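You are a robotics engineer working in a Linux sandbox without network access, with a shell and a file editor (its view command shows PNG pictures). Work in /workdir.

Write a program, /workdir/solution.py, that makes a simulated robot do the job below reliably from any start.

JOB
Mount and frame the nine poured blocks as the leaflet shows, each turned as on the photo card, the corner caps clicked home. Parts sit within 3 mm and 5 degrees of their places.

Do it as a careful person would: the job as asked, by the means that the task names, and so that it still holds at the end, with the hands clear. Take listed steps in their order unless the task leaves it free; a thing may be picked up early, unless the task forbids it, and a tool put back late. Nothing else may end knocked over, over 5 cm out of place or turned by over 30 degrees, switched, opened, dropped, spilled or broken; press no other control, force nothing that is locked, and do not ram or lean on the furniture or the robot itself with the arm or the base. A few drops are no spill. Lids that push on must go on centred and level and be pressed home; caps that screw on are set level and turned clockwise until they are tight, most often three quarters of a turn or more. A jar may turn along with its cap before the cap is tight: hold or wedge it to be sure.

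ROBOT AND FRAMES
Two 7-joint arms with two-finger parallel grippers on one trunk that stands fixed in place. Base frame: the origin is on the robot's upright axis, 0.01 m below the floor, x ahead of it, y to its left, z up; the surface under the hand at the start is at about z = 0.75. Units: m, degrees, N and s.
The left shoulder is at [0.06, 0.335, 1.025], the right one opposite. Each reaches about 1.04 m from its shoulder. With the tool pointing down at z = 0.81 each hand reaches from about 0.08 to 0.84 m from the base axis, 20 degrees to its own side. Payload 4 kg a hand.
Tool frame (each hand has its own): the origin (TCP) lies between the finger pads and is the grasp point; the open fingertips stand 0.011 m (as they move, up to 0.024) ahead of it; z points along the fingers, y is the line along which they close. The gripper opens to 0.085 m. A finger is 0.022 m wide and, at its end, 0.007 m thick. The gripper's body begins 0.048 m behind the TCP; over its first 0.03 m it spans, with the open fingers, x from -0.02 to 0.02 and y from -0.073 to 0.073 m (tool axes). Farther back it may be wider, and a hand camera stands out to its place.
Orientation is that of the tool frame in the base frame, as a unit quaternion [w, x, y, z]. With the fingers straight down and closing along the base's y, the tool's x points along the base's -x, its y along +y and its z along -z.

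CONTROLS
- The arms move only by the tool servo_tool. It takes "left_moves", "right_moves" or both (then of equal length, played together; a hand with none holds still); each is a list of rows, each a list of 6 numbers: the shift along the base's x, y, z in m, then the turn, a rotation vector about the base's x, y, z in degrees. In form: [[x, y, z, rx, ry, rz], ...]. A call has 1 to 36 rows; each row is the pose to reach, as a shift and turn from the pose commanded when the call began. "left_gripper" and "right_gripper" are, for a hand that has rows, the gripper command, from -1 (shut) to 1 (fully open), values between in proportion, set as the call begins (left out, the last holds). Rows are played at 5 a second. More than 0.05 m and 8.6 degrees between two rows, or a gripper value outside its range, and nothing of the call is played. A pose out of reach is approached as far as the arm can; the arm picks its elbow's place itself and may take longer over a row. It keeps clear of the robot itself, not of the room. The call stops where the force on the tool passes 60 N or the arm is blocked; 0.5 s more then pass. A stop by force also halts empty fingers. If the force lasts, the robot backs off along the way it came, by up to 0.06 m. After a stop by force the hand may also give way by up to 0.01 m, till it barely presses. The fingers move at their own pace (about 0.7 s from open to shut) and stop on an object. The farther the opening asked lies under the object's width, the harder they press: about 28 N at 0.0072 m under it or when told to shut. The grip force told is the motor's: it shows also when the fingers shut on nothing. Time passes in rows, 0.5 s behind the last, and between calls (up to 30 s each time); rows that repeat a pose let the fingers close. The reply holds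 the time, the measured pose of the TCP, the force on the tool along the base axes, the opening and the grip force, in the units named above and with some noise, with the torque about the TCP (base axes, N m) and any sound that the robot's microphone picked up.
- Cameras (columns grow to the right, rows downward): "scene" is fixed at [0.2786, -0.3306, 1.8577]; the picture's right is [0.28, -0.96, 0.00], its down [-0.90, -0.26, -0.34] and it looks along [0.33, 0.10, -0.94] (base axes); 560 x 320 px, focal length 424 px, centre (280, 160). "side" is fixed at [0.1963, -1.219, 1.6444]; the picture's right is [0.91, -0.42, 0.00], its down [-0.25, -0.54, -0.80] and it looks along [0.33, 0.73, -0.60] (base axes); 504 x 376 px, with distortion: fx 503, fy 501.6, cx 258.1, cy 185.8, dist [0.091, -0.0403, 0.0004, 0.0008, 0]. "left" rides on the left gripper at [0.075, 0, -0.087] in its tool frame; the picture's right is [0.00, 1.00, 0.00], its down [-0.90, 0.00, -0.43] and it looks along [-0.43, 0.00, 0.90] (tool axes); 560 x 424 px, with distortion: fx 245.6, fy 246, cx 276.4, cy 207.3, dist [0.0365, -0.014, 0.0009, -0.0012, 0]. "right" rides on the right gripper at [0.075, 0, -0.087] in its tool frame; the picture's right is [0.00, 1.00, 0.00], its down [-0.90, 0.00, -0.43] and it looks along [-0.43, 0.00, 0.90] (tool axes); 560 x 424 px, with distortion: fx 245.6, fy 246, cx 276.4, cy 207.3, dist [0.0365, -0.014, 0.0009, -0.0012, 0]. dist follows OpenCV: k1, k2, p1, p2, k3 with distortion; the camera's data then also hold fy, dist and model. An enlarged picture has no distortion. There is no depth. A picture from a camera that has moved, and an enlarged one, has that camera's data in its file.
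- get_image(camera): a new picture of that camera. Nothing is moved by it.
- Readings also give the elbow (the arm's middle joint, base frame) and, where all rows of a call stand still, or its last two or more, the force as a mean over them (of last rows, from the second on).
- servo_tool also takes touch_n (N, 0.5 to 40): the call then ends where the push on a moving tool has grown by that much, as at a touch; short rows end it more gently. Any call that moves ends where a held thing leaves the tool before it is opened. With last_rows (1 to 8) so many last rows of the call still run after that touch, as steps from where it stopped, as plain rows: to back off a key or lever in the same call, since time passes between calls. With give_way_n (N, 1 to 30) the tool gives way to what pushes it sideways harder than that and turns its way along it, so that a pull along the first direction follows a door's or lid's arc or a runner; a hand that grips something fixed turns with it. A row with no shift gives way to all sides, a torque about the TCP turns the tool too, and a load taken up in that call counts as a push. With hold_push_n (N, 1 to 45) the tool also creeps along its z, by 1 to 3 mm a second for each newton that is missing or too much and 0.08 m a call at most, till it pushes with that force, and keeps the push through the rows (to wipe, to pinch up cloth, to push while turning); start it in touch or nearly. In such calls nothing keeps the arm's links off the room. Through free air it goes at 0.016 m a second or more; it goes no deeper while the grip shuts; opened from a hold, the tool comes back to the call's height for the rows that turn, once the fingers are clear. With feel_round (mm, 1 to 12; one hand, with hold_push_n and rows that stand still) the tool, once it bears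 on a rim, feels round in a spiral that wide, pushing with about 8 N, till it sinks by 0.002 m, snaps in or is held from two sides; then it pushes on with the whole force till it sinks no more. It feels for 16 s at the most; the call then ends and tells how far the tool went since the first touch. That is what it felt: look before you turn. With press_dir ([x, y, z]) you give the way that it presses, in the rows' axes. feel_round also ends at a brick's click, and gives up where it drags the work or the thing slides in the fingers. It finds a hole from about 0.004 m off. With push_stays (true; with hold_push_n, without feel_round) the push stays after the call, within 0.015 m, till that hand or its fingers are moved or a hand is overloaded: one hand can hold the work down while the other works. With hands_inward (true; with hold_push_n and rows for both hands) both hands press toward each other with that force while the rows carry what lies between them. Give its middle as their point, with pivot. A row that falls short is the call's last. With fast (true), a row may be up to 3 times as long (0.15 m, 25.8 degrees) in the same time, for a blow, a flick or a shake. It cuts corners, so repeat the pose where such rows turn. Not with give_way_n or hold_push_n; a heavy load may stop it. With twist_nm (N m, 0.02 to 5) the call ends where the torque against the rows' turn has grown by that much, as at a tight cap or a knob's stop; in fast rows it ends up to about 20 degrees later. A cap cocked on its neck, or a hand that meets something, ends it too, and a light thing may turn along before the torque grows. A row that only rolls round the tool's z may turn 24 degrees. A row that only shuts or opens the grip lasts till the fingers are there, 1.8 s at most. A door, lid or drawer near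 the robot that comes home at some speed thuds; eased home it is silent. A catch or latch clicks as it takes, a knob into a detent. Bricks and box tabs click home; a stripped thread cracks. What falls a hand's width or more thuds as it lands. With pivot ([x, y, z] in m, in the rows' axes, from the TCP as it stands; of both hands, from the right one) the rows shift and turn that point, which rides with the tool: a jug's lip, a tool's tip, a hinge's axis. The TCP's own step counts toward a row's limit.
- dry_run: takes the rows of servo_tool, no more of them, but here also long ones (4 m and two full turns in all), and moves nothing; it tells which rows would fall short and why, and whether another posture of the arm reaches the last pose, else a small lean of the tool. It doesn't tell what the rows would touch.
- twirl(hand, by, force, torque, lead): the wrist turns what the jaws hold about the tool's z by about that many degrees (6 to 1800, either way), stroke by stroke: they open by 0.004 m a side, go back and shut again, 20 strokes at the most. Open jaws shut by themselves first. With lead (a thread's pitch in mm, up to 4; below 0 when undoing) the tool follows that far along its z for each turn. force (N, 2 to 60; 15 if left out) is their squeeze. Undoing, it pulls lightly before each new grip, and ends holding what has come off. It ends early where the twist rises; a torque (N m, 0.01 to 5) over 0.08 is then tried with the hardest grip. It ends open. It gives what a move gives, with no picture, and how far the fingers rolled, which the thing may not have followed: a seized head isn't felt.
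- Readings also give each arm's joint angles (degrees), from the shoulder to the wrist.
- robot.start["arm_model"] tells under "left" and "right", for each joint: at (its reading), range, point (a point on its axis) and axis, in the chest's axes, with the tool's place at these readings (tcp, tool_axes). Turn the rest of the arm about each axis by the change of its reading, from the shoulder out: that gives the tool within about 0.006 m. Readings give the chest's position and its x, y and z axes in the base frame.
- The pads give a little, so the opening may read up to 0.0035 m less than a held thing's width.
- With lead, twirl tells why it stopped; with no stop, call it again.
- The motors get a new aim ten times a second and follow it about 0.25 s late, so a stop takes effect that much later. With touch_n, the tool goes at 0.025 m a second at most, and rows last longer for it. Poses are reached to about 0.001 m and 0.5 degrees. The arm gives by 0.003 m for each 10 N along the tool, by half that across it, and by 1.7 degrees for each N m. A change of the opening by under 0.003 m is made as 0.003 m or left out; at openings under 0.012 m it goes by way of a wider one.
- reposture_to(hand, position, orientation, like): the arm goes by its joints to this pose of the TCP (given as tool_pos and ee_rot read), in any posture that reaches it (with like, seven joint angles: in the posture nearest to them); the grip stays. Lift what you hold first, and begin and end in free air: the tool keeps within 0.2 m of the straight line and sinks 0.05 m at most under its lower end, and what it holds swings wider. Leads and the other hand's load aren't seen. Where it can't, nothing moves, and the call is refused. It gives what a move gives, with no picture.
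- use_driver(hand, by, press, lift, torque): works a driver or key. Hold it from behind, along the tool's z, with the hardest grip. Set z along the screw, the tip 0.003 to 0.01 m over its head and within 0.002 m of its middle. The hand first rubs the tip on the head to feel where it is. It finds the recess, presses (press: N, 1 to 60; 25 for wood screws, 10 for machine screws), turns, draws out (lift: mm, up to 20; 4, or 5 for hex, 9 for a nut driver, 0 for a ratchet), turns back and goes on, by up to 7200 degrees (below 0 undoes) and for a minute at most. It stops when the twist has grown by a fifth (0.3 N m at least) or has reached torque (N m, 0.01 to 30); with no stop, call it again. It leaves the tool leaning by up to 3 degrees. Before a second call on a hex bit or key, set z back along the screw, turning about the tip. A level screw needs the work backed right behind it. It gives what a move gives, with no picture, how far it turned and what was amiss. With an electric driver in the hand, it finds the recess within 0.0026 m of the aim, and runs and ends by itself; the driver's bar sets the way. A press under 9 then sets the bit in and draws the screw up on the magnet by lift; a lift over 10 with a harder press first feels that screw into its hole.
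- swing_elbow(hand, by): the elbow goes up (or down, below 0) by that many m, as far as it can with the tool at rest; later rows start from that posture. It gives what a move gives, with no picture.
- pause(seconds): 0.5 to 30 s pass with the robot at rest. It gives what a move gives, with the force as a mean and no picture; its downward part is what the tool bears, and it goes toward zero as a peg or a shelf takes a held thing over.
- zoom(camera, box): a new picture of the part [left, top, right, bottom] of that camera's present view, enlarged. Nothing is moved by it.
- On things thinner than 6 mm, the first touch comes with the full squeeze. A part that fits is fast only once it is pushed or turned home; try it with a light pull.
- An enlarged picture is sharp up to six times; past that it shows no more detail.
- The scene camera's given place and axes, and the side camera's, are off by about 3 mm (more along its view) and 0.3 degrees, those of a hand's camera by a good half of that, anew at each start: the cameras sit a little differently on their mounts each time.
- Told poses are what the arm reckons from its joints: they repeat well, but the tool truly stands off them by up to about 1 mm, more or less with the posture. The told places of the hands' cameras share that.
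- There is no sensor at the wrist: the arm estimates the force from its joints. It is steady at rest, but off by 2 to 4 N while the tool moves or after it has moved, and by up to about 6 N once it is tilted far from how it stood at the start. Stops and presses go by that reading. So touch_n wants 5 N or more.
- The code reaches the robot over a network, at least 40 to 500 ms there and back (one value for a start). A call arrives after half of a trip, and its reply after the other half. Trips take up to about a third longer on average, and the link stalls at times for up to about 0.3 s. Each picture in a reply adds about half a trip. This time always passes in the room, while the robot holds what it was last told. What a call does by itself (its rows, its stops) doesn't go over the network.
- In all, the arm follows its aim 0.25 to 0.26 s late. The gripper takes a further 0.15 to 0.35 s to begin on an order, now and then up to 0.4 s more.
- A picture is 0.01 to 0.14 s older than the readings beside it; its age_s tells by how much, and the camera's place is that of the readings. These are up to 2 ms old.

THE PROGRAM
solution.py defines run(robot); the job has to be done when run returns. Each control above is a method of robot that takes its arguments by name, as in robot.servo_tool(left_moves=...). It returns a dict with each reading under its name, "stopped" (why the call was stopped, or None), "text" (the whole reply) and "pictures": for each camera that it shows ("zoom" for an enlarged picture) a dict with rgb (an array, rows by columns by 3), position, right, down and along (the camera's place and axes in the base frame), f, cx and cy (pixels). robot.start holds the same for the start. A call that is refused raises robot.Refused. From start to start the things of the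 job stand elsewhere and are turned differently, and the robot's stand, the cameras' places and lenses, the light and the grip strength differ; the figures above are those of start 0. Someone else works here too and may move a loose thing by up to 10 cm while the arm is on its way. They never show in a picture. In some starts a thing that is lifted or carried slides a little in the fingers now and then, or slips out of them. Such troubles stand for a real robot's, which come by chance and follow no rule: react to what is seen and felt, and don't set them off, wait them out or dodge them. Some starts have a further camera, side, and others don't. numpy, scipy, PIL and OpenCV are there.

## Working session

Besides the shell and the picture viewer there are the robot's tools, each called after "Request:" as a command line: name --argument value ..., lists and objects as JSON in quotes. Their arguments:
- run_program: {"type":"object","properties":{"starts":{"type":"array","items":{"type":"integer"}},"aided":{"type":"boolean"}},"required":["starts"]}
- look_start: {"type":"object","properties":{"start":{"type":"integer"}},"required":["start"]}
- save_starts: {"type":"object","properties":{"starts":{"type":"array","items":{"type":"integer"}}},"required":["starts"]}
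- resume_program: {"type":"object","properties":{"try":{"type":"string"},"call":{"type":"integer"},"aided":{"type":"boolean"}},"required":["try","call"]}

Start 0 reads:
time_s: 0.0
left_tool_pos: [0.5195, 0.1591, 1.0373]
left_ee_rot: [0.0, -0.001, 1.0, 0.0]
left_wrist_force: [0.0, 0.0, 0.0]
left_moment: [0.0, 0.0, 0.0]
left_width: 0.0853
left_grip_force: 0.1
left_joint angles: [-3.1, 31.0, -41.0, 73.9, 20.0, 82.2, 143.6]
left_elbow: [0.2719, 0.349, 1.388]
right_tool_pos: [0.4572, -0.2941, 1.0279]
right_ee_rot: [0.001, 0.0, 1.0, 0.0]
right_wrist_force: [0.0, 0.0, 0.0]
right_moment: [0.0, 0.0, 0.0]
right_width: 0.0853
right_grip_force: 0.0
right_joint angles: [-44.3, 39.4, -87.4, 92.6, 39.5, 86.2, 134.7]
right_elbow: [0.2398, -0.5209, 1.3542]
chest position: [-0.0001, 0.0, 1.0248]
chest axes: [[1.0, 0.0005, 0.0], [-0.0005, 1.0, 0.0], [0.0, 0.0, 1.0]]
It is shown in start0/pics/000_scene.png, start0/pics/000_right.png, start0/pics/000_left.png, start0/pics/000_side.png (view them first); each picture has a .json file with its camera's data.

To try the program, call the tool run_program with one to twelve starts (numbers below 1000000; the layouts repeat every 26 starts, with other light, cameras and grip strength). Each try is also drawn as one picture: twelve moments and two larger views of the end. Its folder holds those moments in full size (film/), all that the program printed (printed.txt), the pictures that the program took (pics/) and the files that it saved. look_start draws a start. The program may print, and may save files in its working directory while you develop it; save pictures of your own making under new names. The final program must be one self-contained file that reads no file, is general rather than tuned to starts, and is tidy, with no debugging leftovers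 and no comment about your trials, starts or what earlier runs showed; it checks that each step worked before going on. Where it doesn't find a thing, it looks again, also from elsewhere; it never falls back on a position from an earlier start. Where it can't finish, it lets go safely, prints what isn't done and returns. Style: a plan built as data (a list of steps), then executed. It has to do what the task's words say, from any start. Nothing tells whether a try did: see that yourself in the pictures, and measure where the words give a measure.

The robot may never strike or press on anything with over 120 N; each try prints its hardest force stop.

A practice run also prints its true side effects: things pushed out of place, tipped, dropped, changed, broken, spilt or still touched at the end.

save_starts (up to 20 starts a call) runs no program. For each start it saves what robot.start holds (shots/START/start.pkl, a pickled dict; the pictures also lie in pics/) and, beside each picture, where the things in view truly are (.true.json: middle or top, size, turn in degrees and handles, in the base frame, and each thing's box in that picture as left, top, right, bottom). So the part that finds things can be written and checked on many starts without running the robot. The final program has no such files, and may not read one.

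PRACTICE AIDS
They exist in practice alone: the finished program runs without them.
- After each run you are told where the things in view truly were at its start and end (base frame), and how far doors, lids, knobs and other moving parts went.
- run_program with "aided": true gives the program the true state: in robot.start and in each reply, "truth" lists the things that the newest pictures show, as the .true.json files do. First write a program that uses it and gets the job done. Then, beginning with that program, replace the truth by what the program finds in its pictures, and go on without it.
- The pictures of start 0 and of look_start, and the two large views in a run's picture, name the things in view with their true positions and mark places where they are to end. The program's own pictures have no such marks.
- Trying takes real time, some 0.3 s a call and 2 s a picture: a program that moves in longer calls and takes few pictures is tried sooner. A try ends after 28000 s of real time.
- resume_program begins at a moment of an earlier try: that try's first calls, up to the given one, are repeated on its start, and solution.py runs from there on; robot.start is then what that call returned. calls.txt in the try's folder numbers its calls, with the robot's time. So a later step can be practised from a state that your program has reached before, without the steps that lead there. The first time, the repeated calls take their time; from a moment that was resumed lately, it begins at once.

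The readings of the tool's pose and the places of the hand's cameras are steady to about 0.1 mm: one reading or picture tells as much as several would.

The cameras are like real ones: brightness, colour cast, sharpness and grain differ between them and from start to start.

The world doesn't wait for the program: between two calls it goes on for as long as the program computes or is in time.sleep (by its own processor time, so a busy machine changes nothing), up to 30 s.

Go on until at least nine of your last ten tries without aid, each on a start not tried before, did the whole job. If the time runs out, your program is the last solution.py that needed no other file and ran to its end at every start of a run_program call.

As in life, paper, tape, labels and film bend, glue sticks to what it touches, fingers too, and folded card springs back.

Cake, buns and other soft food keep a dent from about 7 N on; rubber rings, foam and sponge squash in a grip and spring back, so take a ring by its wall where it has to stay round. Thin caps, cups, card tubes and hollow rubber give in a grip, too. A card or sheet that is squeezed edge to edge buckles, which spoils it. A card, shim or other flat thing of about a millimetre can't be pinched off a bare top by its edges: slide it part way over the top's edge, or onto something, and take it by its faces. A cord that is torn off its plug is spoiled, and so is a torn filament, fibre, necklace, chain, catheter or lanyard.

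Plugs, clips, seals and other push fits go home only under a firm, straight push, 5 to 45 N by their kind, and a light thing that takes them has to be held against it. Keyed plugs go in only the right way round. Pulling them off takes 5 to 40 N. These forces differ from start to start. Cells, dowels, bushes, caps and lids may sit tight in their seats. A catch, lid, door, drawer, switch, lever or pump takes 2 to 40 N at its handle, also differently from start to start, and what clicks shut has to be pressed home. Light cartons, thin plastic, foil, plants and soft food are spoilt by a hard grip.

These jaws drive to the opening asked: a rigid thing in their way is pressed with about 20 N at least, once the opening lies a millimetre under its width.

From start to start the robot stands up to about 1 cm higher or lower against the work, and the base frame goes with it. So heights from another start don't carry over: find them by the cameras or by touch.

```bash
cd /workdir; ls -laR . | head -50; cat start0/pics/*.json; nproc; free -g; python3 -c "import cv2, scipy, numpy; print(cv2.__version__, scipy.__version__, numpy.__version__)"
```

```text
.:
total 16
drwxr-xr-x  4 agent agent 4096 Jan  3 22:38 .
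drwxr-xr-x 22 root  root  4096 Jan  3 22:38 ..
drwxr-xr-x  2 agent agent 4096 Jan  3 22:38 pics
drwxr-xr-x  3 agent agent 4096 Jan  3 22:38 start0

./pics:
total 8
drwxr-xr-x 2 agent agent 4096 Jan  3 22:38 .
drwxr-xr-x 4 agent agent 4096 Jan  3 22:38 ..

./start0:
total 12
drwxr-xr-x 3 agent agent 4096 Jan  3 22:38 .
drwxr-xr-x 4 agent agent 4096 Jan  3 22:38 ..
drwxr-xr-x 2 agent agent 4096 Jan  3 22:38 pics

./start0/pics:
total 1336
drwxr-xr-x 2 agent agent   4096 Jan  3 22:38 .
drwxr-xr-x 3 agent agent   4096 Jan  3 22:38 ..
-rw-r--r-- 1 agent agent    271 Jan  1  1970 000_left.json
-rw-r--r-- 1 agent agent 340766 Jan  1  1970 000_left.png
-rw-r--r-- 1 agent agent    273 Jan  1  1970 000_right.json
-rw-r--r-- 1 agent agent 360850 Jan  1  1970 000_right.png
-rw-r--r-- 1 agent agent    198 Jan  1  1970 000_scene.json
-rw-r--r-- 1 agent agent 316089 Jan  1  1970 000_scene.png
-rw-r--r-- 1 agent agent    275 Jan  1  1970 000_side.json
-rw-r--r-- 1 agent agent 314963 Jan  1  1970 000_side.png
{"position": [0.4446, 0.1599, 1.1258], "right": [-0.0017, 1.0, 0.0009], "down": [0.903, 0.0012, 0.4298], "along": [0.4298, 0.0015, -0.903], "f": 245.6, "cx": 276.4, "cy": 207.3, "fy": 246.0, "dist": [0.0365, -0.014, 0.0009, -0.0012, 0], "model": "radial", "age_s": 0.112}{"position": [0.3811, -0.2946, 1.1143], "right": [-0.001, 1.0, 0.0007], "down": [0.9022, 0.0005, 0.4312], "along": [0.4312, 0.0011, -0.9022], "f": 245.6, "cx": 276.4, "cy": 207.3, "fy": 246.0, "dist": [0.0365, -0.014, 0.0009, -0.0012, 0], "model": "radial", "age_s": 0.094}{"position": [0.2786, -0.3306, 1.8577], "right": [0.2788, -0.9603, 0.0], "down": [-0.9026, -0.262, -0.3416], "along": [0.3281, 0.0953, -0.9398], "f": 423.7, "cx": 280.0, "cy": 160.0, "age_s": 0.101}{"position": [0.1963, -1.219, 1.6444], "right": [0.9097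, -0.4153, 0.0], "down": [-0.2479, -0.5429, -0.8024], "along": [0.3333, 0.7299, -0.5968], "f": 503.0, "cx": 258.1, "cy": 185.8, "fy": 501.6, "dist": [0.091, -0.0403, 0.0004, 0.0008, 0], "model": "radial", "age_s": 0.096}2
               total        used        free      shared  buff/cache   available
Mem:               3           0           3           0           0           3
Swap:              0           0           0
4.12.0 1.16.1 2.3.5
```

View /workdir/start0/pics/000_scene.png

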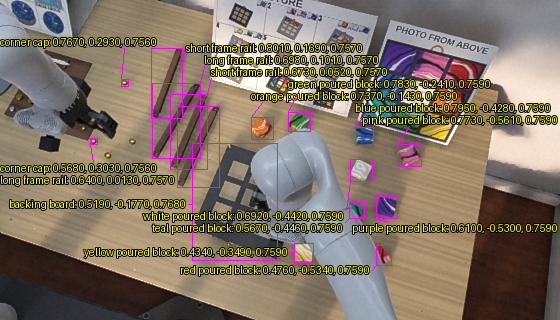

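View /workdir/start0/pics/000_right.png

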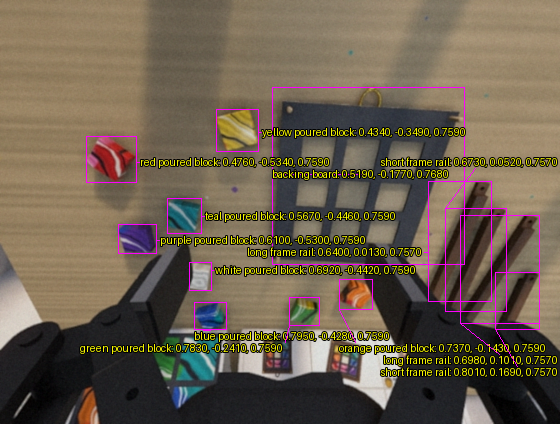

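View /workdir/start0/pics/000_left.png

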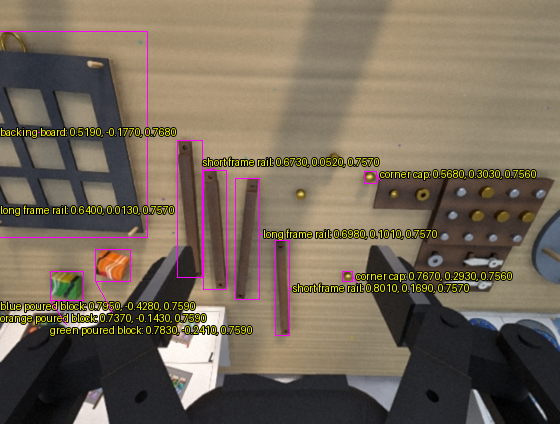

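View /workdir/start0/pics/000_side.png

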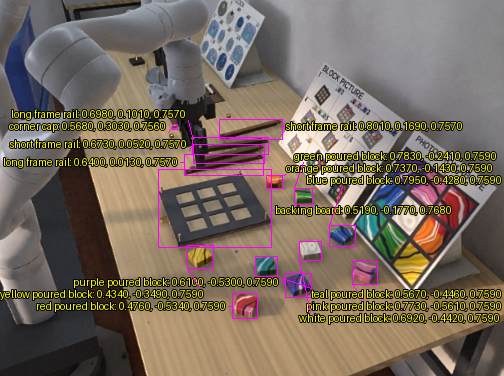

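Request:
save_starts --starts '[0,1,2,3,4,5,6,7,8,9,10,11]'

```text
shots/0: start.pkl, pics/000_scene.true.json, pics/000_right.true.json, pics/000_left.true.json, pics/000_side.true.json
shots/1: start.pkl, pics/000_scene.true.json, pics/000_right.true.json, pics/000_left.true.json, pics/000_side.true.json
shots/2: start.pkl, pics/000_scene.true.json, pics/000_right.true.json, pics/000_left.true.json, pics/000_side.true.json
shots/3: start.pkl, pics/000_scene.true.json, pics/000_right.true.json, pics/000_left.true.json, pics/000_side.true.json
shots/4: start.pkl, pics/000_scene.true.json, pics/000_right.true.json, pics/000_left.true.json, pics/000_side.true.json
shots/5: start.pkl, pics/000_scene.true.json, pics/000_right.true.json, pics/000_left.true.json, pics/000_side.true.json
shots/6: start.pkl, pics/000_scene.true.json, pics/000_right.true.json, pics/000_left.true.json, pics/000_side.true.json
shots/7: start.pkl, pics/000_scene.true.json, pics/000_right.true.json, pics/000_left.true.json, pics/000_side.true.json
shots/8: start.pkl, pics/000_scene.true.json, pics/000_right.true.json, pics/000_left.true.json, pics/000_side.true.json
shots/9: start.pkl, pics/000_scene.true.json, pics/000_right.true.json, pics/000_left.true.json, pics/000_side.true.json
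shots/10: start.pkl, pics/000_scene.true.json, pics/000_right.true.json, pics/000_left.true.json, pics/000_side.true.json
shots/11: start.pkl, pics/000_scene.true.json, pics/000_right.true.json, pics/000_left.true.json, pics/000_side.true.json
```

```bash
cd /workdir; ls -R shots | head -40; cat shots/0/pics/*scene*.true.json
```

```text
shots:
0
1
10
11
2
3
4
5
6
7
8
9

shots/0:
pics
start.pkl

shots/0/pics:
000_left.json
000_left.png
000_left.true.json
000_right.json
000_right.png
000_right.true.json
000_scene.json
000_scene.png
000_scene.true.json
000_side.json
000_side.png
000_side.true.json

shots/1:
pics
start.pkl

shots/1/pics:
000_left.json
000_left.png
000_left.true.json
{"time_s": 0.0, "things": [{"name": "backing board", "centre": [0.519, -0.177, 0.768], "size": [0.234, 0.277, 0.036], "yaw": 86.0, "tilt": 0, "foot_top_z": [0.75, 0.786], "box": [192, 143, 277, 260]}, {"name": "purple poured block", "centre": [0.61, -0.53, 0.759], "size": [0.045, 0.045, 0.018], "yaw": -1.0, "tilt": 0, "foot_top_z": [0.75, 0.768], "box": [376, 196, 397, 218]}, {"name": "pink poured block", "centre": [0.773, -0.561, 0.759], "size": [0.045, 0.045, 0.018], "yaw": 131.0, "tilt": 0, "foot_top_z": [0.75, 0.768], "box": [397, 144, 421, 166]}, {"name": "red poured block", "centre": [0.476, -0.534, 0.759], "size": [0.045, 0.045, 0.018], "yaw": 49.0, "tilt": 0, "foot_top_z": [0.75, 0.768], "box": [376, 245, 391, 265]}, {"name": "blue poured block", "centre": [0.795, -0.428, 0.759], "size": [0.045, 0.045, 0.018], "yaw": -161.0, "tilt": 0, "foot_top_z": [0.75, 0.768], "box": [355, 127, 373, 145]}, {"name": "white poured block", "centre": [0.692, -0.442, 0.759], "size": [0.045, 0.045, 0.018], "yaw": 78.0, "tilt": 0, "foot_top_z": [0.75, 0.768], "box": [350, 159, 372, 181]}, {"name": "orange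 poured block", "centre": [0.737, -0.143, 0.759], "size": [0.045, 0.045, 0.018], "yaw": -115.0, "tilt": 0, "foot_top_z": [0.75, 0.768], "box": [251, 117, 273, 139]}, {"name": "teal poured block", "centre": [0.567, -0.446, 0.759], "size": [0.045, 0.045, 0.018], "yaw": -105.0, "tilt": 0, "foot_top_z": [0.75, 0.768], "box": [349, 202, 364, 218]}, {"name": "green poured block", "centre": [0.783, -0.241, 0.759], "size": [0.045, 0.045, 0.018], "yaw": 161.0, "tilt": 0, "foot_top_z": [0.75, 0.768], "box": [288, 112, 310, 131]}, {"name": "yellow poured block", "centre": [0.434, -0.349, 0.759], "size": [0.045, 0.045, 0.018], "yaw": -166.0, "tilt": 0, "foot_top_z": [0.75, 0.768], "box": [294, 243, 313, 262]}, {"name": "long frame rail", "centre": [0.64, 0.013, 0.757], "size": [0.254, 0.018, 0.014], "yaw": 176.0, "tilt": 0, "foot_top_z": [0.75, 0.764], "box": [177, 106, 219, 187]}, {"name": "short frame rail", "centre": [0.673, 0.052, 0.757], "size": [0.234, 0.018, 0.014], "yaw": -1.0, "tilt": 0, "foot_top_z": [0.75, 0.764], "box": [170, 94, 207, 169]}, {"name": "long frame rail", "centre": [0.698, 0.101, 0.757], "size": [0.254, 0.018, 0.014], "yaw": -8.0, "tilt": 0, "foot_top_z": [0.75, 0.764], "box": [152, 83, 200, 158]}, {"name": "short frame rail", "centre": [0.801, 0.169, 0.757], "size": [0.234, 0.018, 0.014], "yaw": 3.0, "tilt": 0, "foot_top_z": [0.75, 0.764], "box": [151, 48, 182, 118]}, {"name": "corner cap", "centre": [0.568, 0.303, 0.756], "size": [0.016, 0.016, 0.012], "yaw": 42.0, "tilt": 0, "foot_top_z": [0.75, 0.762], "box": [90, 138, 97, 144]}, {"name": "corner cap", "centre": [0.767, 0.293, 0.756], "size": [0.016, 0.016, 0.012], "yaw": 167.0, "tilt": 0, "foot_top_z": [0.75, 0.762], "box": [121, 79, 128, 86]}]}
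```

Request:
save_starts --starts '[12,13,14,15,16,17,18,19,20,21,22,23,24,25]'

```text
shots/12: start.pkl, pics/000_scene.true.json, pics/000_right.true.json, pics/000_left.true.json, pics/000_side.true.json
shots/13: start.pkl, pics/000_scene.true.json, pics/000_right.true.json, pics/000_left.true.json, pics/000_side.true.json
shots/14: start.pkl, pics/000_scene.true.json, pics/000_right.true.json, pics/000_left.true.json, pics/000_side.true.json
shots/15: start.pkl, pics/000_scene.true.json, pics/000_right.true.json, pics/000_left.true.json, pics/000_side.true.json
shots/16: start.pkl, pics/000_scene.true.json, pics/000_right.true.json, pics/000_left.true.json, pics/000_side.true.json
shots/17: start.pkl, pics/000_scene.true.json, pics/000_right.true.json, pics/000_left.true.json, pics/000_side.true.json
shots/18: start.pkl, pics/000_scene.true.json, pics/000_right.true.json, pics/000_left.true.json, pics/000_side.true.json
shots/19: start.pkl, pics/000_scene.true.json, pics/000_right.true.json, pics/000_left.true.json, pics/000_side.true.json
shots/20: start.pkl, pics/000_scene.true.json, pics/000_right.true.json, pics/000_left.true.json, pics/000_side.true.json
shots/21: start.pkl, pics/000_scene.true.json, pics/000_right.true.json, pics/000_left.true.json, pics/000_side.true.json
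shots/22: start.pkl, pics/000_scene.true.json, pics/000_right.true.json, pics/000_left.true.json, pics/000_side.true.json
shots/23: start.pkl, pics/000_scene.true.json, pics/000_right.true.json, pics/000_left.true.json, pics/000_side.true.json
shots/24: start.pkl, pics/000_scene.true.json, pics/000_right.true.json, pics/000_left.true.json, pics/000_side.true.json
shots/25: start.pkl, pics/000_scene.true.json, pics/000_right.true.json, pics/000_left.true.json, pics/000_side.true.json
```

```bash
cd /workdir; cat > mont.py <<'E'
import sys,cv2,numpy as np
def mont(ims,cols,scale=1,labels=None):
    h=max(i.shape[0] for i in ims); w=max(i.shape[1] for i in ims)
    rows=(len(ims)+cols-1)//cols
    M=np.zeros((rows*h,cols*w,3),np.uint8)
    for k,i in enumerate(ims):
        if i.ndim==2: i=np.dstack([i]*3)
        r,c=divmod(k,cols); M[r*h:r*h+i.shape[0],c*w:c*w+i.shape[1]]=i
        if labels: cv2.putText(M,str(labels[k]),(c*w+3,r*h+14),0,0.45,(0,255,255),1)
    if scale!=1: M=cv2.resize(M,None,fx=scale,fy=scale,interpolation=cv2.INTER_AREA if scale<1 else cv2.INTER_CUBIC)
    return M
if __name__=='__main__':
    out=sys.argv[1]; cols=int(sys.argv[2]); sc=float(sys.argv[3]); fs=sys.argv[4:]
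    cv2.imwrite(out,mont([cv2.imread(f) for f in fs],cols,sc,[f[-34:] for f in fs]))
E
python3 mont.py /tmp/m.png 3 1 shots/{0..11}/pics/000_scene.png
python3 -c "
import pickle
s=pickle.load(open('shots/0/start.pkl','rb'))
for k,v in s.items():
    if k!='pictures': print(k,':',v)
for k,v in s['pictures'].items(): print(k,{a:(b if a!='rgb' else b.shape) for a,b in v.items()})
"
```

```text
stopped : None
text : time_s: 0.0
left_tool_pos: [0.5195, 0.1591, 1.0373]
left_ee_rot: [0.0, -0.001, 1.0, 0.0]
left_wrist_force: [0.0, 0.0, 0.0]
left_moment: [0.0, 0.0, 0.0]
left_width: 0.0853
left_grip_force: 0.1
left_joint angles: [-3.1, 31.0, -41.0, 73.9, 20.0, 82.2, 143.6]
left_elbow: [0.2719, 0.349, 1.388]
right_tool_pos: [0.4572, -0.2941, 1.0279]
right_ee_rot: [0.001, 0.0, 1.0, 0.0]
right_wrist_force: [0.0, 0.0, 0.0]
right_moment: [0.0, 0.0, 0.0]
right_width: 0.0853
right_grip_force: 0.0
right_joint angles: [-44.3, 39.4, -87.4, 92.6, 39.5, 86.2, 134.7]
right_elbow: [0.2398, -0.5209, 1.3542]
chest position: [-0.0001, 0.0, 1.0248]
chest axes: [[1.0, 0.0005, 0.0], [-0.0005, 1.0, 0.0], [0.0, 0.0, 1.0]]
time_s : 0.0
left_tool_pos : [0.5195, 0.1591, 1.0373]
left_ee_rot : [0.0, -0.001, 1.0, 0.0]
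left_wrist_force : [0.0, 0.0, 0.0]
left_moment : [0.0, 0.0, 0.0]
left_width : 0.0853
left_grip_force : 0.1
left_joint angles : [-3.1, 31.0, -41.0, 73.9, 20.0, 82.2, 143.6]
left_elbow : [0.2719, 0.349, 1.388]
right_tool_pos : [0.4572, -0.2941, 1.0279]
right_ee_rot : [0.001, 0.0, 1.0, 0.0]
right_wrist_force : [0.0, 0.0, 0.0]
right_moment : [0.0, 0.0, 0.0]
right_width : 0.0853
right_grip_force : 0.0
right_joint angles : [-44.3, 39.4, -87.4, 92.6, 39.5, 86.2, 134.7]
right_elbow : [0.2398, -0.5209, 1.3542]
chest position : [-0.0001, 0.0, 1.0248]
chest axes : [[1.0, 0.0005, 0.0], [-0.0005, 1.0, 0.0], [0.0, 0.0, 1.0]]
arm_model : {'left': {'at': [-3.15, 31.0, -40.98, 73.93, 19.95, 82.18, 143.61], 'range': [[-175.0, 175.0], [-126.0, 126.0], [-175.0, 175.0], [2.0, 145.0], [-175.0, 175.0], [-117.0, 117.0], [-175.0, 175.0]], 'point': [[0.06, 0.33, -0.1284], [0.0597, 0.3354, 0.0], [0.1675, 0.3477, 0.1803], [0.2724, 0.3486, 0.3628], [0.4354, 0.2212, 0.3366], [0.5198, 0.1589, 0.3221], [0.5197, 0.1588, 0.1547]], 'axis': [[0.0, 0.0, -1.0], [-0.0549, 0.9985, 0.0], [0.5142, 0.0283, 0.8572], [0.5198, 0.7847, -0.3377], [0.7979, -0.5872, -0.1363], [0.5928, 0.8054, 0.0004], [0.0001, 0.0004, -1.0]], 'slides': [False, False, False, False, False, False, False], 'tcp': [0.5197, 0.1589, 0.0126], 'tool_axes': [[-1.0, -0.0006, -0.0001], [-0.0006, 1.0, 0.0004], [0.0001, 0.0004, -1.0]]}, 'right': {'at': [-44.32, 39.43, -87.35, 92.64, 39.52, 86.2, 134.66], 'range': [[-175.0, 175.0], [-126.0, 126.0], [-175.0, 175.0], [2.0, 145.0], [-175.0, 175.0], [-117.0, 117.0], [-175.0, 175.0]], 'point': [[0.06, -0.33, -0.1284], [0.0562, -0.3338, 0.0], [0.1474, -0.4318, 0.1625], [0.2397, -0.5215, 0.329], [0.3826, -0.3699, 0.3196], [0.4568, -0.2947, 0.3127], [0.457, -0.2944, 0.1453]], 'axis': [[0.0, 0.0, 1.0], [0.6986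, 0.7155, 0.0], [-0.4544, 0.4437, -0.7724], [-0.5198, 0.5721, 0.6344], [-0.7017, -0.7095, 0.0648], [-0.711, 0.7032, -0.0007], [-0.0016, -0.0006, 1.0]], 'slides': [False, False, False, False, False, False, False], 'tcp': [0.4572, -0.2943, 0.0032], 'tool_axes': [[-1.0, 0.0004, -0.0016], [0.0004, 1.0, 0.0006], [0.0016, 0.0006, -1.0]]}}
scene {'position': array([ 0.2786, -0.3306,  1.8577]), 'right': array([ 0.2788, -0.9603,  0.    ]), 'down': array([-0.9026, -0.262 , -0.3416]), 'along': array([ 0.3281,  0.0953, -0.9398]), 'f': 423.7, 'cx': 280.0, 'cy': 160.0, 'age_s': 0.101, 'rgb': (320, 560, 3)}
right {'position': array([ 0.3811, -0.2946,  1.1143]), 'right': array([-1.e-03,  1.e+00,  7.e-04]), 'down': array([9.022e-01, 5.000e-04, 4.312e-01]), 'along': array([ 0.4312,  0.0011, -0.9022]), 'f': 245.6, 'cx': 276.4, 'cy': 207.3, 'fy': 246.0, 'dist': array([ 0.0365, -0.014 ,  0.0009, -0.0012,  0.    ]), 'model': 'radial', 'age_s': 0.094, 'rgb': (424, 560, 3)}
left {'position': array([0.4446, 0.1599, 1.1258]), 'right': array([-1.7e-03,  1.0e+00,  9.0e-04]), 'down': array([0.903 , 0.0012, 0.4298]), 'along': array([ 0.4298,  0.0015, -0.903 ]), 'f': 245.6, 'cx': 276.4, 'cy': 207.3, 'fy': 246.0, 'dist': array([ 0.0365, -0.014 ,  0.0009, -0.0012,  0.    ]), 'model': 'radial', 'age_s': 0.112, 'rgb': (424, 560, 3)}
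side {'position': array([ 0.1963, -1.219 ,  1.6444]), 'right': array([ 0.9097, -0.4153,  0.    ]), 'down': array([-0.2479, -0.5429, -0.8024]), 'along': array([ 0.3333,  0.7299, -0.5968]), 'f': 503.0, 'cx': 258.1, 'cy': 185.8, 'fy': 501.6, 'dist': array([ 0.091 , -0.0403,  0.0004,  0.0008,  0.    ]), 'model': 'radial', 'age_s': 0.096, 'rgb': (376, 504, 3)}
```

View /tmp/m.png

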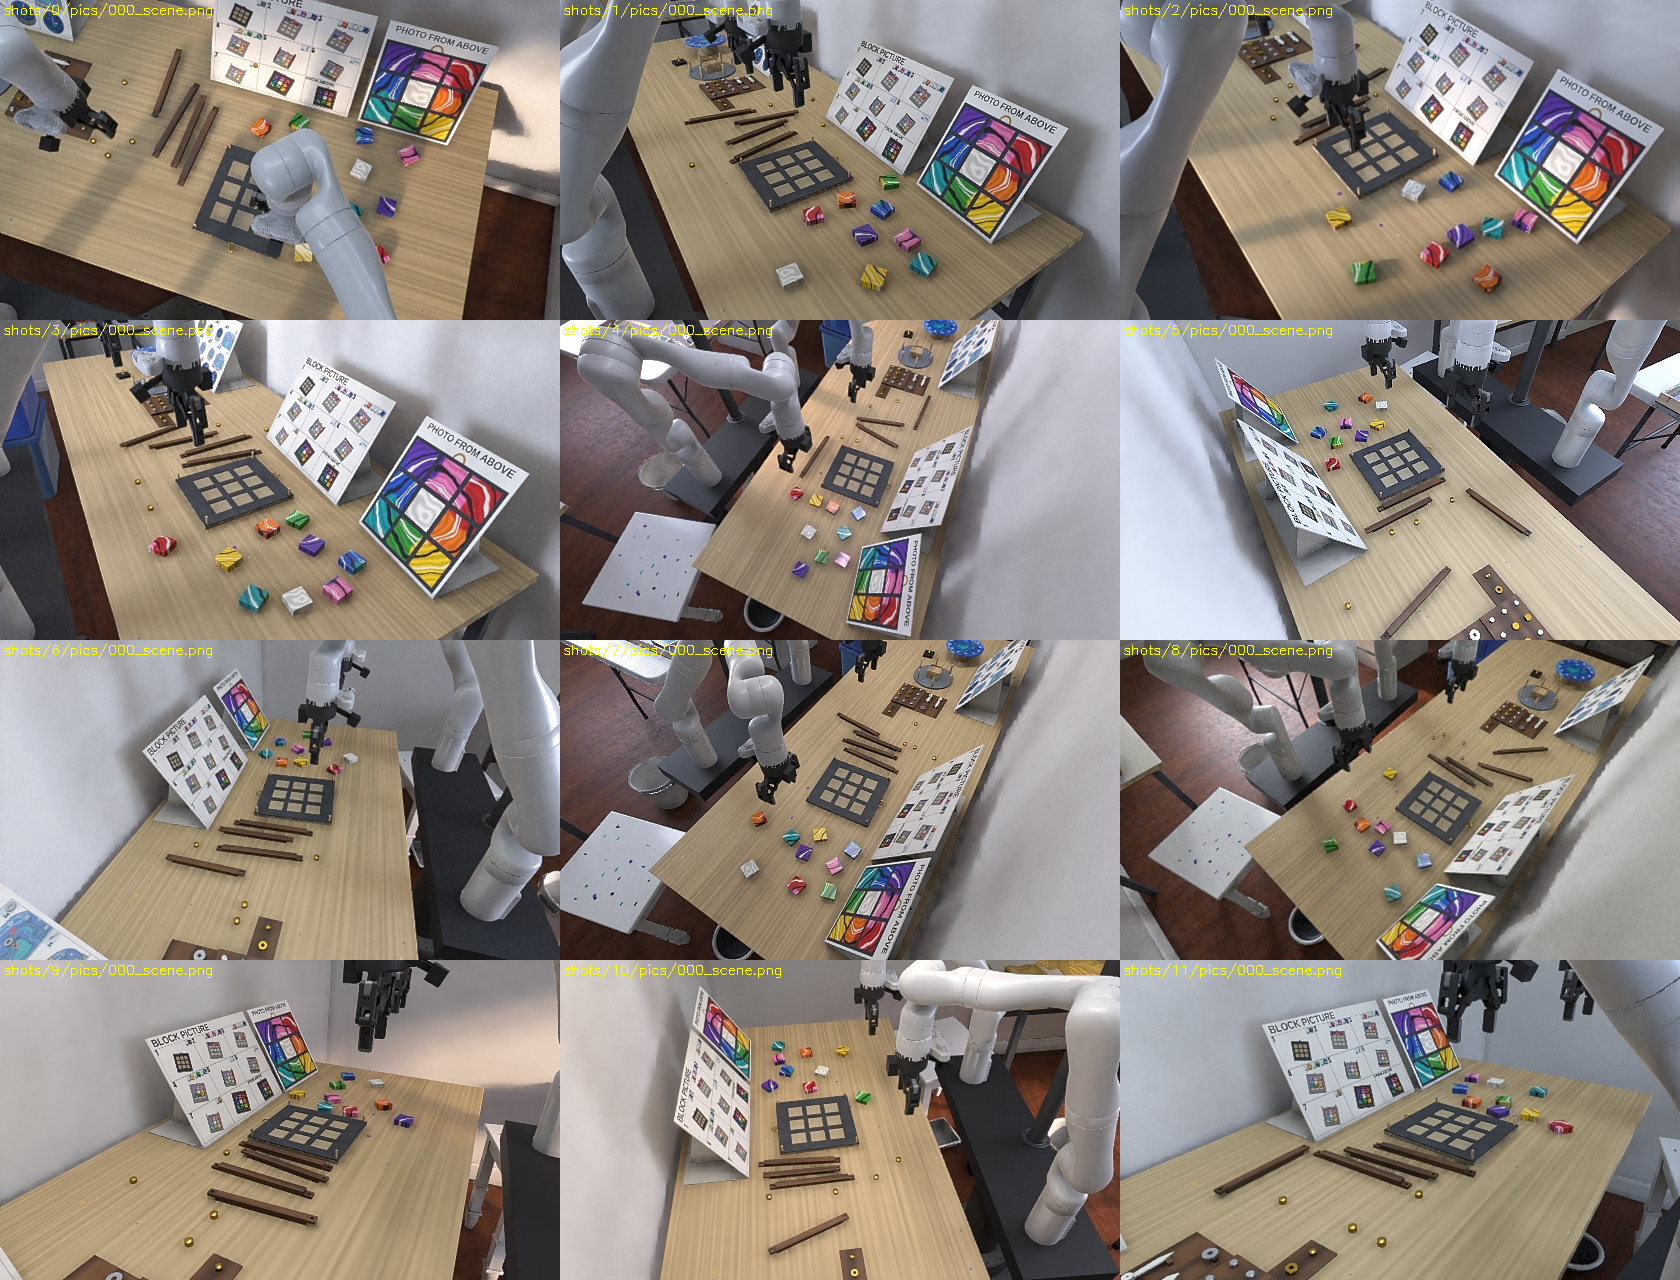

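```bash
cd /workdir; cat > tr.py <<'E'
import json,glob,numpy as np
def truth(s):
    T={}
    for f in glob.glob(f'shots/{s}/pics/*.true.json'):
        for t in json.load(open(f))['things']:
            T[(t['name'],tuple(t.get('centre',t.get('top'))))]=t
    return list(T.values())
if __name__=='__main__':
    import pickle
    keys=set()
    for s in range(26):
        T=truth(s)
        st=pickle.load(open(f'shots/{s}/start.pkl','rb'))
        for t in T: keys|=set(t.keys())|{t['name']}
        f=lambda n:' '.join(f"({t['centre'][0]:.2f},{t['centre'][1]:.2f},{t['yaw']:.0f})" for t in T if n in t['name'])
        b=[t for t in T if 'board' in t['name']][0]
        print(s,'z',b['foot_top_z'][0],'B',f('board'),'L',f('long'),'S',f('short'),'C',' '.join(f"({t['centre'][0]:.2f},{t['centre'][1]:.2f})" for t in T if 'cap' in t['name']), {t['tilt'] for t in T}, 'f',st['pictures']['left']['f'],st['pictures']['left']['rgb'].shape)
    print(keys)
    P=np.array([t['centre'] for s in range(26) for t in truth(s) if 'block' in t['name']]); print(P.min(0),P.max(0))
    print({(t['name'][-5:],tuple(t['size'])) for s in range(26) for t in truth(s)})
E
python3 tr.py
cat > solution.py <<'E'
import numpy as np
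from scipy.spatial.transform import Rotation as R
def run(robot):
    for t in robot.start['truth']: print(t)
    st=robot.start
    # leaflet
    def go(hand,d,rv):
        n=int(max(np.linalg.norm(d)/0.045,np.linalg.norm(rv)/8,1))+1
        return robot.servo_tool(**{hand+'_moves':[list(np.r_[d,rv]*(i+1)/n) for i in range(n)]})
    r=go('right',[0.28,0.1,0.0],[0,0,0])
    print(r['text'],r.keys(),r['pictures'].keys())
    r=go('right',[-0.35,-0.35,0.0],[0,0,0])
    for b in ([140,60,210,130],[190,55,260,125],[150,110,220,180],[200,100,280,180],[240,35,320,135],[240,140,370,205]):
        z=robot.zoom(camera='scene',box=b)
        print(z['text'])
E
```

```text
0 z 0.75 B (0.52,-0.18,86) L (0.64,0.01,176) (0.70,0.10,-8) S (0.67,0.05,-1) (0.80,0.17,3) C (0.57,0.30) (0.77,0.29) {0} f 245.6 (424, 560, 3)
1 z 0.746 B (0.55,-0.13,-93) L (0.53,0.05,-170) (0.48,0.32,168) S (0.55,0.14,-173) (0.61,0.21,-11) C (0.30,0.08) (0.76,0.06) {0} f 245.6 (424, 560, 3)
2 z 0.735 B (0.68,-0.01,-87) L (0.62,0.15,6) (0.79,0.29,-167) S (0.66,0.19,5) (0.79,0.46,-163) C (0.60,0.40) (0.80,0.21) {0} f 245.6 (424, 560, 3)
3 z 0.737 B (0.63,-0.13,-92) L (0.67,0.04,-12) (0.69,0.12,180) S (0.53,0.30,11) (0.61,0.20,-6) C (0.41,0.05) (0.40,-0.09) {0} f 245.6 (424, 560, 3)
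4 z 0.742 B (0.64,-0.03,-86) L (0.41,-0.03,-90) (0.76,0.45,-89) S (0.61,0.20,-10) (0.59,0.29,16) C (0.51,0.37) (0.54,0.13) {0} f 245.6 (424, 560, 3)
5 z 0.731 B (0.56,0.01,87) L (0.60,0.15,-4) (0.79,0.45,12) S (0.68,0.20,-3) (0.42,0.36,-80) C (0.65,0.25) (0.94,0.36) {0} f 245.6 (424, 560, 3)
6 z 0.742 B (0.60,0.04,-86) L (0.63,0.20,3) (0.64,0.31,5) S (0.68,0.25,3) (0.78,0.40,0) C (0.63,0.48) (0.83,0.33) {0} f 245.6 (424, 560, 3)
7 z 0.732 B (0.65,-0.13,-83) L (0.63,0.05,2) (0.59,0.10,7) S (0.60,0.16,-177) (0.47,0.20,-4) C (0.69,0.35) (0.75,0.21) {0} f 245.6 (424, 560, 3)
8 z 0.735 B (0.66,-0.10,-91) L (0.59,0.09,-7) (0.79,0.37,43) S (0.66,0.12,-4) (0.78,0.21,-167) C (0.60,0.18) (0.45,0.25) {0} f 245.6 (424, 560, 3)
9 z 0.737 B (0.66,-0.14,-92) L (0.66,0.00,-3) (0.66,0.12,-1) S (0.64,0.05,-7) (0.61,0.20,-176) C (0.91,0.24) (0.68,0.34) {0} f 245.6 (424, 560, 3)
10 z 0.741 B (0.67,-0.12,-85) L (0.71,0.04,0) (0.68,0.12,4) S (0.71,0.08,2) (0.69,0.29,-156) C (0.81,0.16) (0.41,0.06) {0} f 245.6 (424, 560, 3)
11 z 0.732 B (0.67,0.08,-82) L (0.61,0.24,14) (0.68,0.36,13) S (0.65,0.31,15) (0.81,0.51,-81) C (0.47,0.49) (0.53,0.50) {0} f 245.6 (424, 560, 3)
12 z 0.741 B (0.65,0.01,-96) L (0.64,0.17,3) (0.66,0.28,1) S (0.74,0.37,3) (0.46,0.41,84) C (0.69,0.47) (0.56,0.41) {0} f 245.6 (424, 560, 3)
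13 z 0.735 B (0.72,-0.05,-87) L (0.74,0.11,-1) (0.73,0.23,-2) S (0.73,0.18,-3) (0.92,0.29,-111) C (0.78,0.29) (0.74,0.34) {0} f 245.6 (424, 560, 3)
14 z 0.749 B (0.59,-0.03,-89) L (0.68,0.13,5) (0.59,0.21,-11) S (0.51,0.42,2) (0.59,0.30,178) C (0.65,0.35) (0.46,0.35) {0} f 245.6 (424, 560, 3)
15 z 0.734 B (0.66,-0.09,-94) L (0.69,0.05,-5) (0.92,0.33,-148) S (0.52,0.16,168) (0.63,0.22,-5) C (0.74,0.10) (0.56,0.31) {0} f 245.6 (424, 560, 3)
16 z 0.734 B (0.70,0.12,-80) L (0.63,0.26,10) (0.71,0.39,10) S (0.69,0.32,12) (0.73,0.46,6) C (0.46,0.32) (0.73,0.52) {0} f 245.6 (424, 560, 3)
17 z 0.737 B (0.63,-0.14,-91) L (0.53,0.04,-1) (0.60,0.12,-1) S (0.60,0.08,-2) (0.65,0.18,-7) C (0.43,0.28) (0.48,0.17) {0} f 245.6 (424, 560, 3)
18 z 0.746 B (0.64,-0.12,-92) L (0.61,0.05,1) (0.69,0.30,-172) S (0.64,0.09,0) (0.61,0.17,9) C (0.66,0.24) (0.80,0.17) {0} f 245.6 (424, 560, 3)
19 z 0.743 B (0.69,-0.13,-96) L (0.58,0.06,-12) (0.81,0.10,-12) S (0.77,0.07,-12) (0.72,0.27,168) C (0.55,0.19) (0.81,0.01) {0} f 245.6 (424, 560, 3)
20 z 0.741 B (0.66,0.06,-82) L (0.59,0.22,-173) (0.62,0.34,4) S (0.60,0.30,6) (0.60,0.41,15) C (0.46,0.25) (0.84,0.48) {0} f 245.6 (424, 560, 3)
21 z 0.735 B (0.69,0.00,-93) L (0.69,0.16,1) (0.73,0.29,2) S (0.73,0.24,9) (0.73,0.34,2) C (0.89,0.27) (0.51,0.46) {0} f 245.6 (424, 560, 3)
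22 z 0.734 B (0.67,-0.19,-99) L (0.71,-0.01,-10) (0.83,0.06,-10) S (0.86,0.24,8) (0.45,0.09,20) C (0.51,-0.03) (0.91,0.13) {0} f 245.6 (424, 560, 3)
23 z 0.73 B (0.63,0.07,-88) L (0.61,0.24,3) (0.63,0.32,-1) S (0.64,0.28,3) (0.54,0.38,-1) C (0.69,0.39) (0.46,0.33) {0} f 245.6 (424, 560, 3)
24 z 0.745 B (0.61,-0.11,-96) L (0.58,0.07,-1) (0.61,0.29,10) S (0.50,0.15,-6) (0.56,0.20,2) C (0.71,0.16) (0.41,-0.04) {0} f 245.6 (424, 560, 3)
25 z 0.748 B (0.65,-0.13,-102) L (0.69,0.03,-7) (0.74,0.29,5) S (0.70,0.07,-9) (0.75,0.14,-23) C (0.45,0.03) (0.55,0.17) {0} f 245.6 (424, 560, 3)
{'short frame rail', 'centre', 'size', 'tilt', 'purple poured block', 'box', 'long frame rail', 'white poured block', 'yaw', 'orange poured block', 'name', 'red poured block', 'backing board', 'foot_top_z', 'blue poured block', 'corner cap', 'pink poured block', 'yellow poured block', 'teal poured block', 'green poured block'}
[ 0.33  -0.642  0.739] [ 0.913 -0.019  0.759]
{(' rail', (0.234, 0.018, 0.014)), ('block', (0.045, 0.045, 0.018)), ('r cap', (0.016, 0.016, 0.012)), (' rail', (0.254, 0.018, 0.014)), ('board', (0.234, 0.277, 0.036))}
```

Request:
run_program --starts '[9]' --aided true

```text
start 9: the program ran to its end; ended at 7 s after 8 calls; force stops 0; side effects: none; picture: runs/003_start9/film.png
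truly, at the start (base frame, m): backing board middle [0.659, -0.142, 0.755], turned -92.0 degrees; purple poured block middle [0.425, -0.317, 0.746], turned 170.0 degrees; pink poured block middle [0.665, -0.38, 0.746], turned -140.0 degrees; red poured block middle [0.584, -0.307, 0.746], turned -70.0 degrees; blue poured block middle [0.685, -0.615, 0.746], turned 122.0 degrees; white poured block middle [0.57, -0.583, 0.746], turned 39.0 degrees; orange poured block middle [0.506, -0.404, 0.746], turned 123.0 degrees; teal poured block middle [0.664, -0.303, 0.746], turned -155.0 degrees; green poured block middle [0.69, -0.506, 0.746], turned -46.0 degrees; yellow poured block middle [0.781, -0.363, 0.746], turned -2.0 degrees; long frame rail middle [0.659, 0.0, 0.744], turned -3.0 degrees; short frame rail middle [0.638, 0.047, 0.744], turned -7.0 degrees; long frame rail middle [0.66, 0.116, 0.744], turned -1.0 degrees; short frame rail middle [0.613, 0.202, 0.744], turned -176.0 degrees; corner cap middle [0.908, 0.243, 0.743], turned -85.0 degrees; corner cap middle [0.68, 0.339, 0.743], turned -32.0 degrees
truly, at the end (base frame, m): backing board middle [0.659, -0.142, 0.755], turned -92.0 degrees; purple poured block middle [0.425, -0.317, 0.746], turned 170.0 degrees; pink poured block middle [0.665, -0.38, 0.746], turned -140.0 degrees; red poured block middle [0.584, -0.307, 0.746], turned -70.0 degrees; blue poured block middle [0.685, -0.615, 0.746], turned 122.0 degrees; white poured block middle [0.57, -0.583, 0.746], turned 39.0 degrees; orange poured block middle [0.506, -0.404, 0.746], turned 123.0 degrees; teal poured block middle [0.664, -0.303, 0.746], turned -155.0 degrees; green poured block middle [0.69, -0.506, 0.746], turned -46.0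 degrees; yellow poured block middle [0.781, -0.363, 0.746], turned -2.0 degrees; long frame rail middle [0.659, 0.0, 0.744], turned -3.0 degrees; short frame rail middle [0.638, 0.047, 0.744], turned -7.0 degrees; long frame rail middle [0.66, 0.116, 0.744], turned -1.0 degrees; short frame rail middle [0.613, 0.202, 0.744], turned -176.0 degrees; corner cap middle [0.908, 0.243, 0.743], turned -85.0 degrees; corner cap middle [0.68, 0.339, 0.743], turned -32.0 degrees
], 'size': [0.254, 0.018, 0.014], 'yaw': -3.0, 'tilt': 0, 'foot_top_z': [0.737, 0.751]}
{'name': 'short frame rail', 'centre': [0.638, 0.047, 0.744], 'size': [0.234, 0.018, 0.014], 'yaw': -7.0, 'tilt': 0, 'foot_top_z': [0.737, 0.751]}
{'name': 'long frame rail', 'centre': [0.66, 0.116, 0.744], 'size': [0.254, 0.018, 0.014], 'yaw': -1.0, 'tilt': 0, 'foot_top_z': [0.737, 0.751]}
{'name': 'short frame rail', 'centre': [0.613, 0.202, 0.744], 'size': [0.234, 0.018, 0.014], 'yaw': -176.0, 'tilt': 0, 'foot_top_z': [0.737, 0.751]}
{'name': 'corner cap', 'centre': [0.908, 0.243, 0.743], 'size': [0.016, 0.016, 0.012], 'yaw': -85.0, 'tilt': 0, 'foot_top_z': [0.737, 0.749]}
{'name': 'corner cap', 'centre': [0.68, 0.339, 0.743], 'size': [0.016, 0.016, 0.012], 'yaw': -32.0, 'tilt': 0, 'foot_top_z': [0.737, 0.749]}
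time_s: 2.5
left_tool_pos: [0.4477, 0.1063, 1.0781]
left_ee_rot: [0.0, -0.001, 1.0, 0.0]
left_wrist_force: [-1.3, -1.1, 0.1]
left_moment: [0.12, -0.18, -0.01]
left_width: 0.0851
left_grip_force: 0.1
left_joint angles: [11.8, 21.0, -27.2, 77.0, 9.5, 84.2, 141.6]
left_elbow: [0.2059, 0.306, 1.4189]
right_tool_pos: [0.7105, -0.3072, 1.0524]
right_ee_rot: [0.002, 0.0, 1.0, 0.0]
right_wrist_force: [-0.2, 1.0, -1.3]
right_moment: [-0.1, -0.02, -0.01]
right_width: 0.0851
right_grip_force: 0.1
right_joint angles: [8.0, 59.3, 64.7, 12.5, -58.9, 114.7, -175.5]
right_elbow: [0.422, -0.2882, 1.2351]
right hand out of reach, approached as far as the arm can: row 6 (row 6: joint 7 at its end (1 is at the shoulder); short by 0.027 m and 0.0 degrees)
right joints allow a turn about the tool's z of: [0.0, -350.0]
chest position: [0.0001, -0.0001, 1.0248]
chest axes: [[1.0, 0.0, 0.0], [0.0, 1.0, 0.0], [0.0, 0.0, 1.0]] dict_keys(['stopped', 'text', 'time_s', 'left_tool_pos', 'left_ee_rot', 'left_wrist_force', 'left_moment', 'left_width', 'left_grip_force', 'left_joint angles', 'left_elbow', 'right_tool_pos', 'right_ee_rot', 'right_wrist_force', 'right_moment', 'right_width', 'right_grip_force', 'right_joint angles', 'right_elbow', 'right hand out of reach, approached as far as the arm can', "right joints allow a turn about the tool's z of", 'chest position', 'chest axes', 'truth', 'pictures']) dict_keys([])
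4.57 times; it has an f, cx and cy of its own
4.57 times; it has an f, cx and cy of its own
4.57 times; it has an f, cx and cy of its own
4.00 times; it has an f, cx and cy of its own
3.20 times; it has an f, cx and cy of its own
4.31 times; it has an f, cx and cy of its own
```

```bash
cd /workdir; ls -R runs/003_start9; cat runs/003_start9/calls.txt; cat runs/003_start9/pics/*3*.json | head -c 1500; python3 mont.py /tmp/m.png 3 1.5 runs/003_start9/pics/*zoom*.png
```

```text
runs/003_start9:
calls.txt
film
film.png
pics
printed.txt
solution.py

runs/003_start9/film:
00_0s.png
01_0s.png
02_0s.png
03_6s.png
04_6s.png
05_6s.png
06_6s.png
07_6s.png
08_6s.png
09_7s.png
10_7s.png
11_7s.png

runs/003_start9/pics:
000_left.json
000_left.png
000_right.json
000_right.png
000_scene.json
000_scene.png
000_side.json
000_side.png
004_zoom.json
004_zoom.png
005_zoom.json
005_zoom.png
006_zoom.json
006_zoom.png
007_zoom.json
007_zoom.png
008_zoom.json
008_zoom.png
009_zoom.json
009_zoom.png
1 2.5 s servo_tool
2 5.7 s servo_tool
3 6.0 s zoom
4 6.2 s zoom
5 6.5 s zoom
6 6.7 s zoom
7 7.0 s zoom
8 7.2 s zoomcat: 'runs/003_start9/pics/*3*.json': No such file or directory
```

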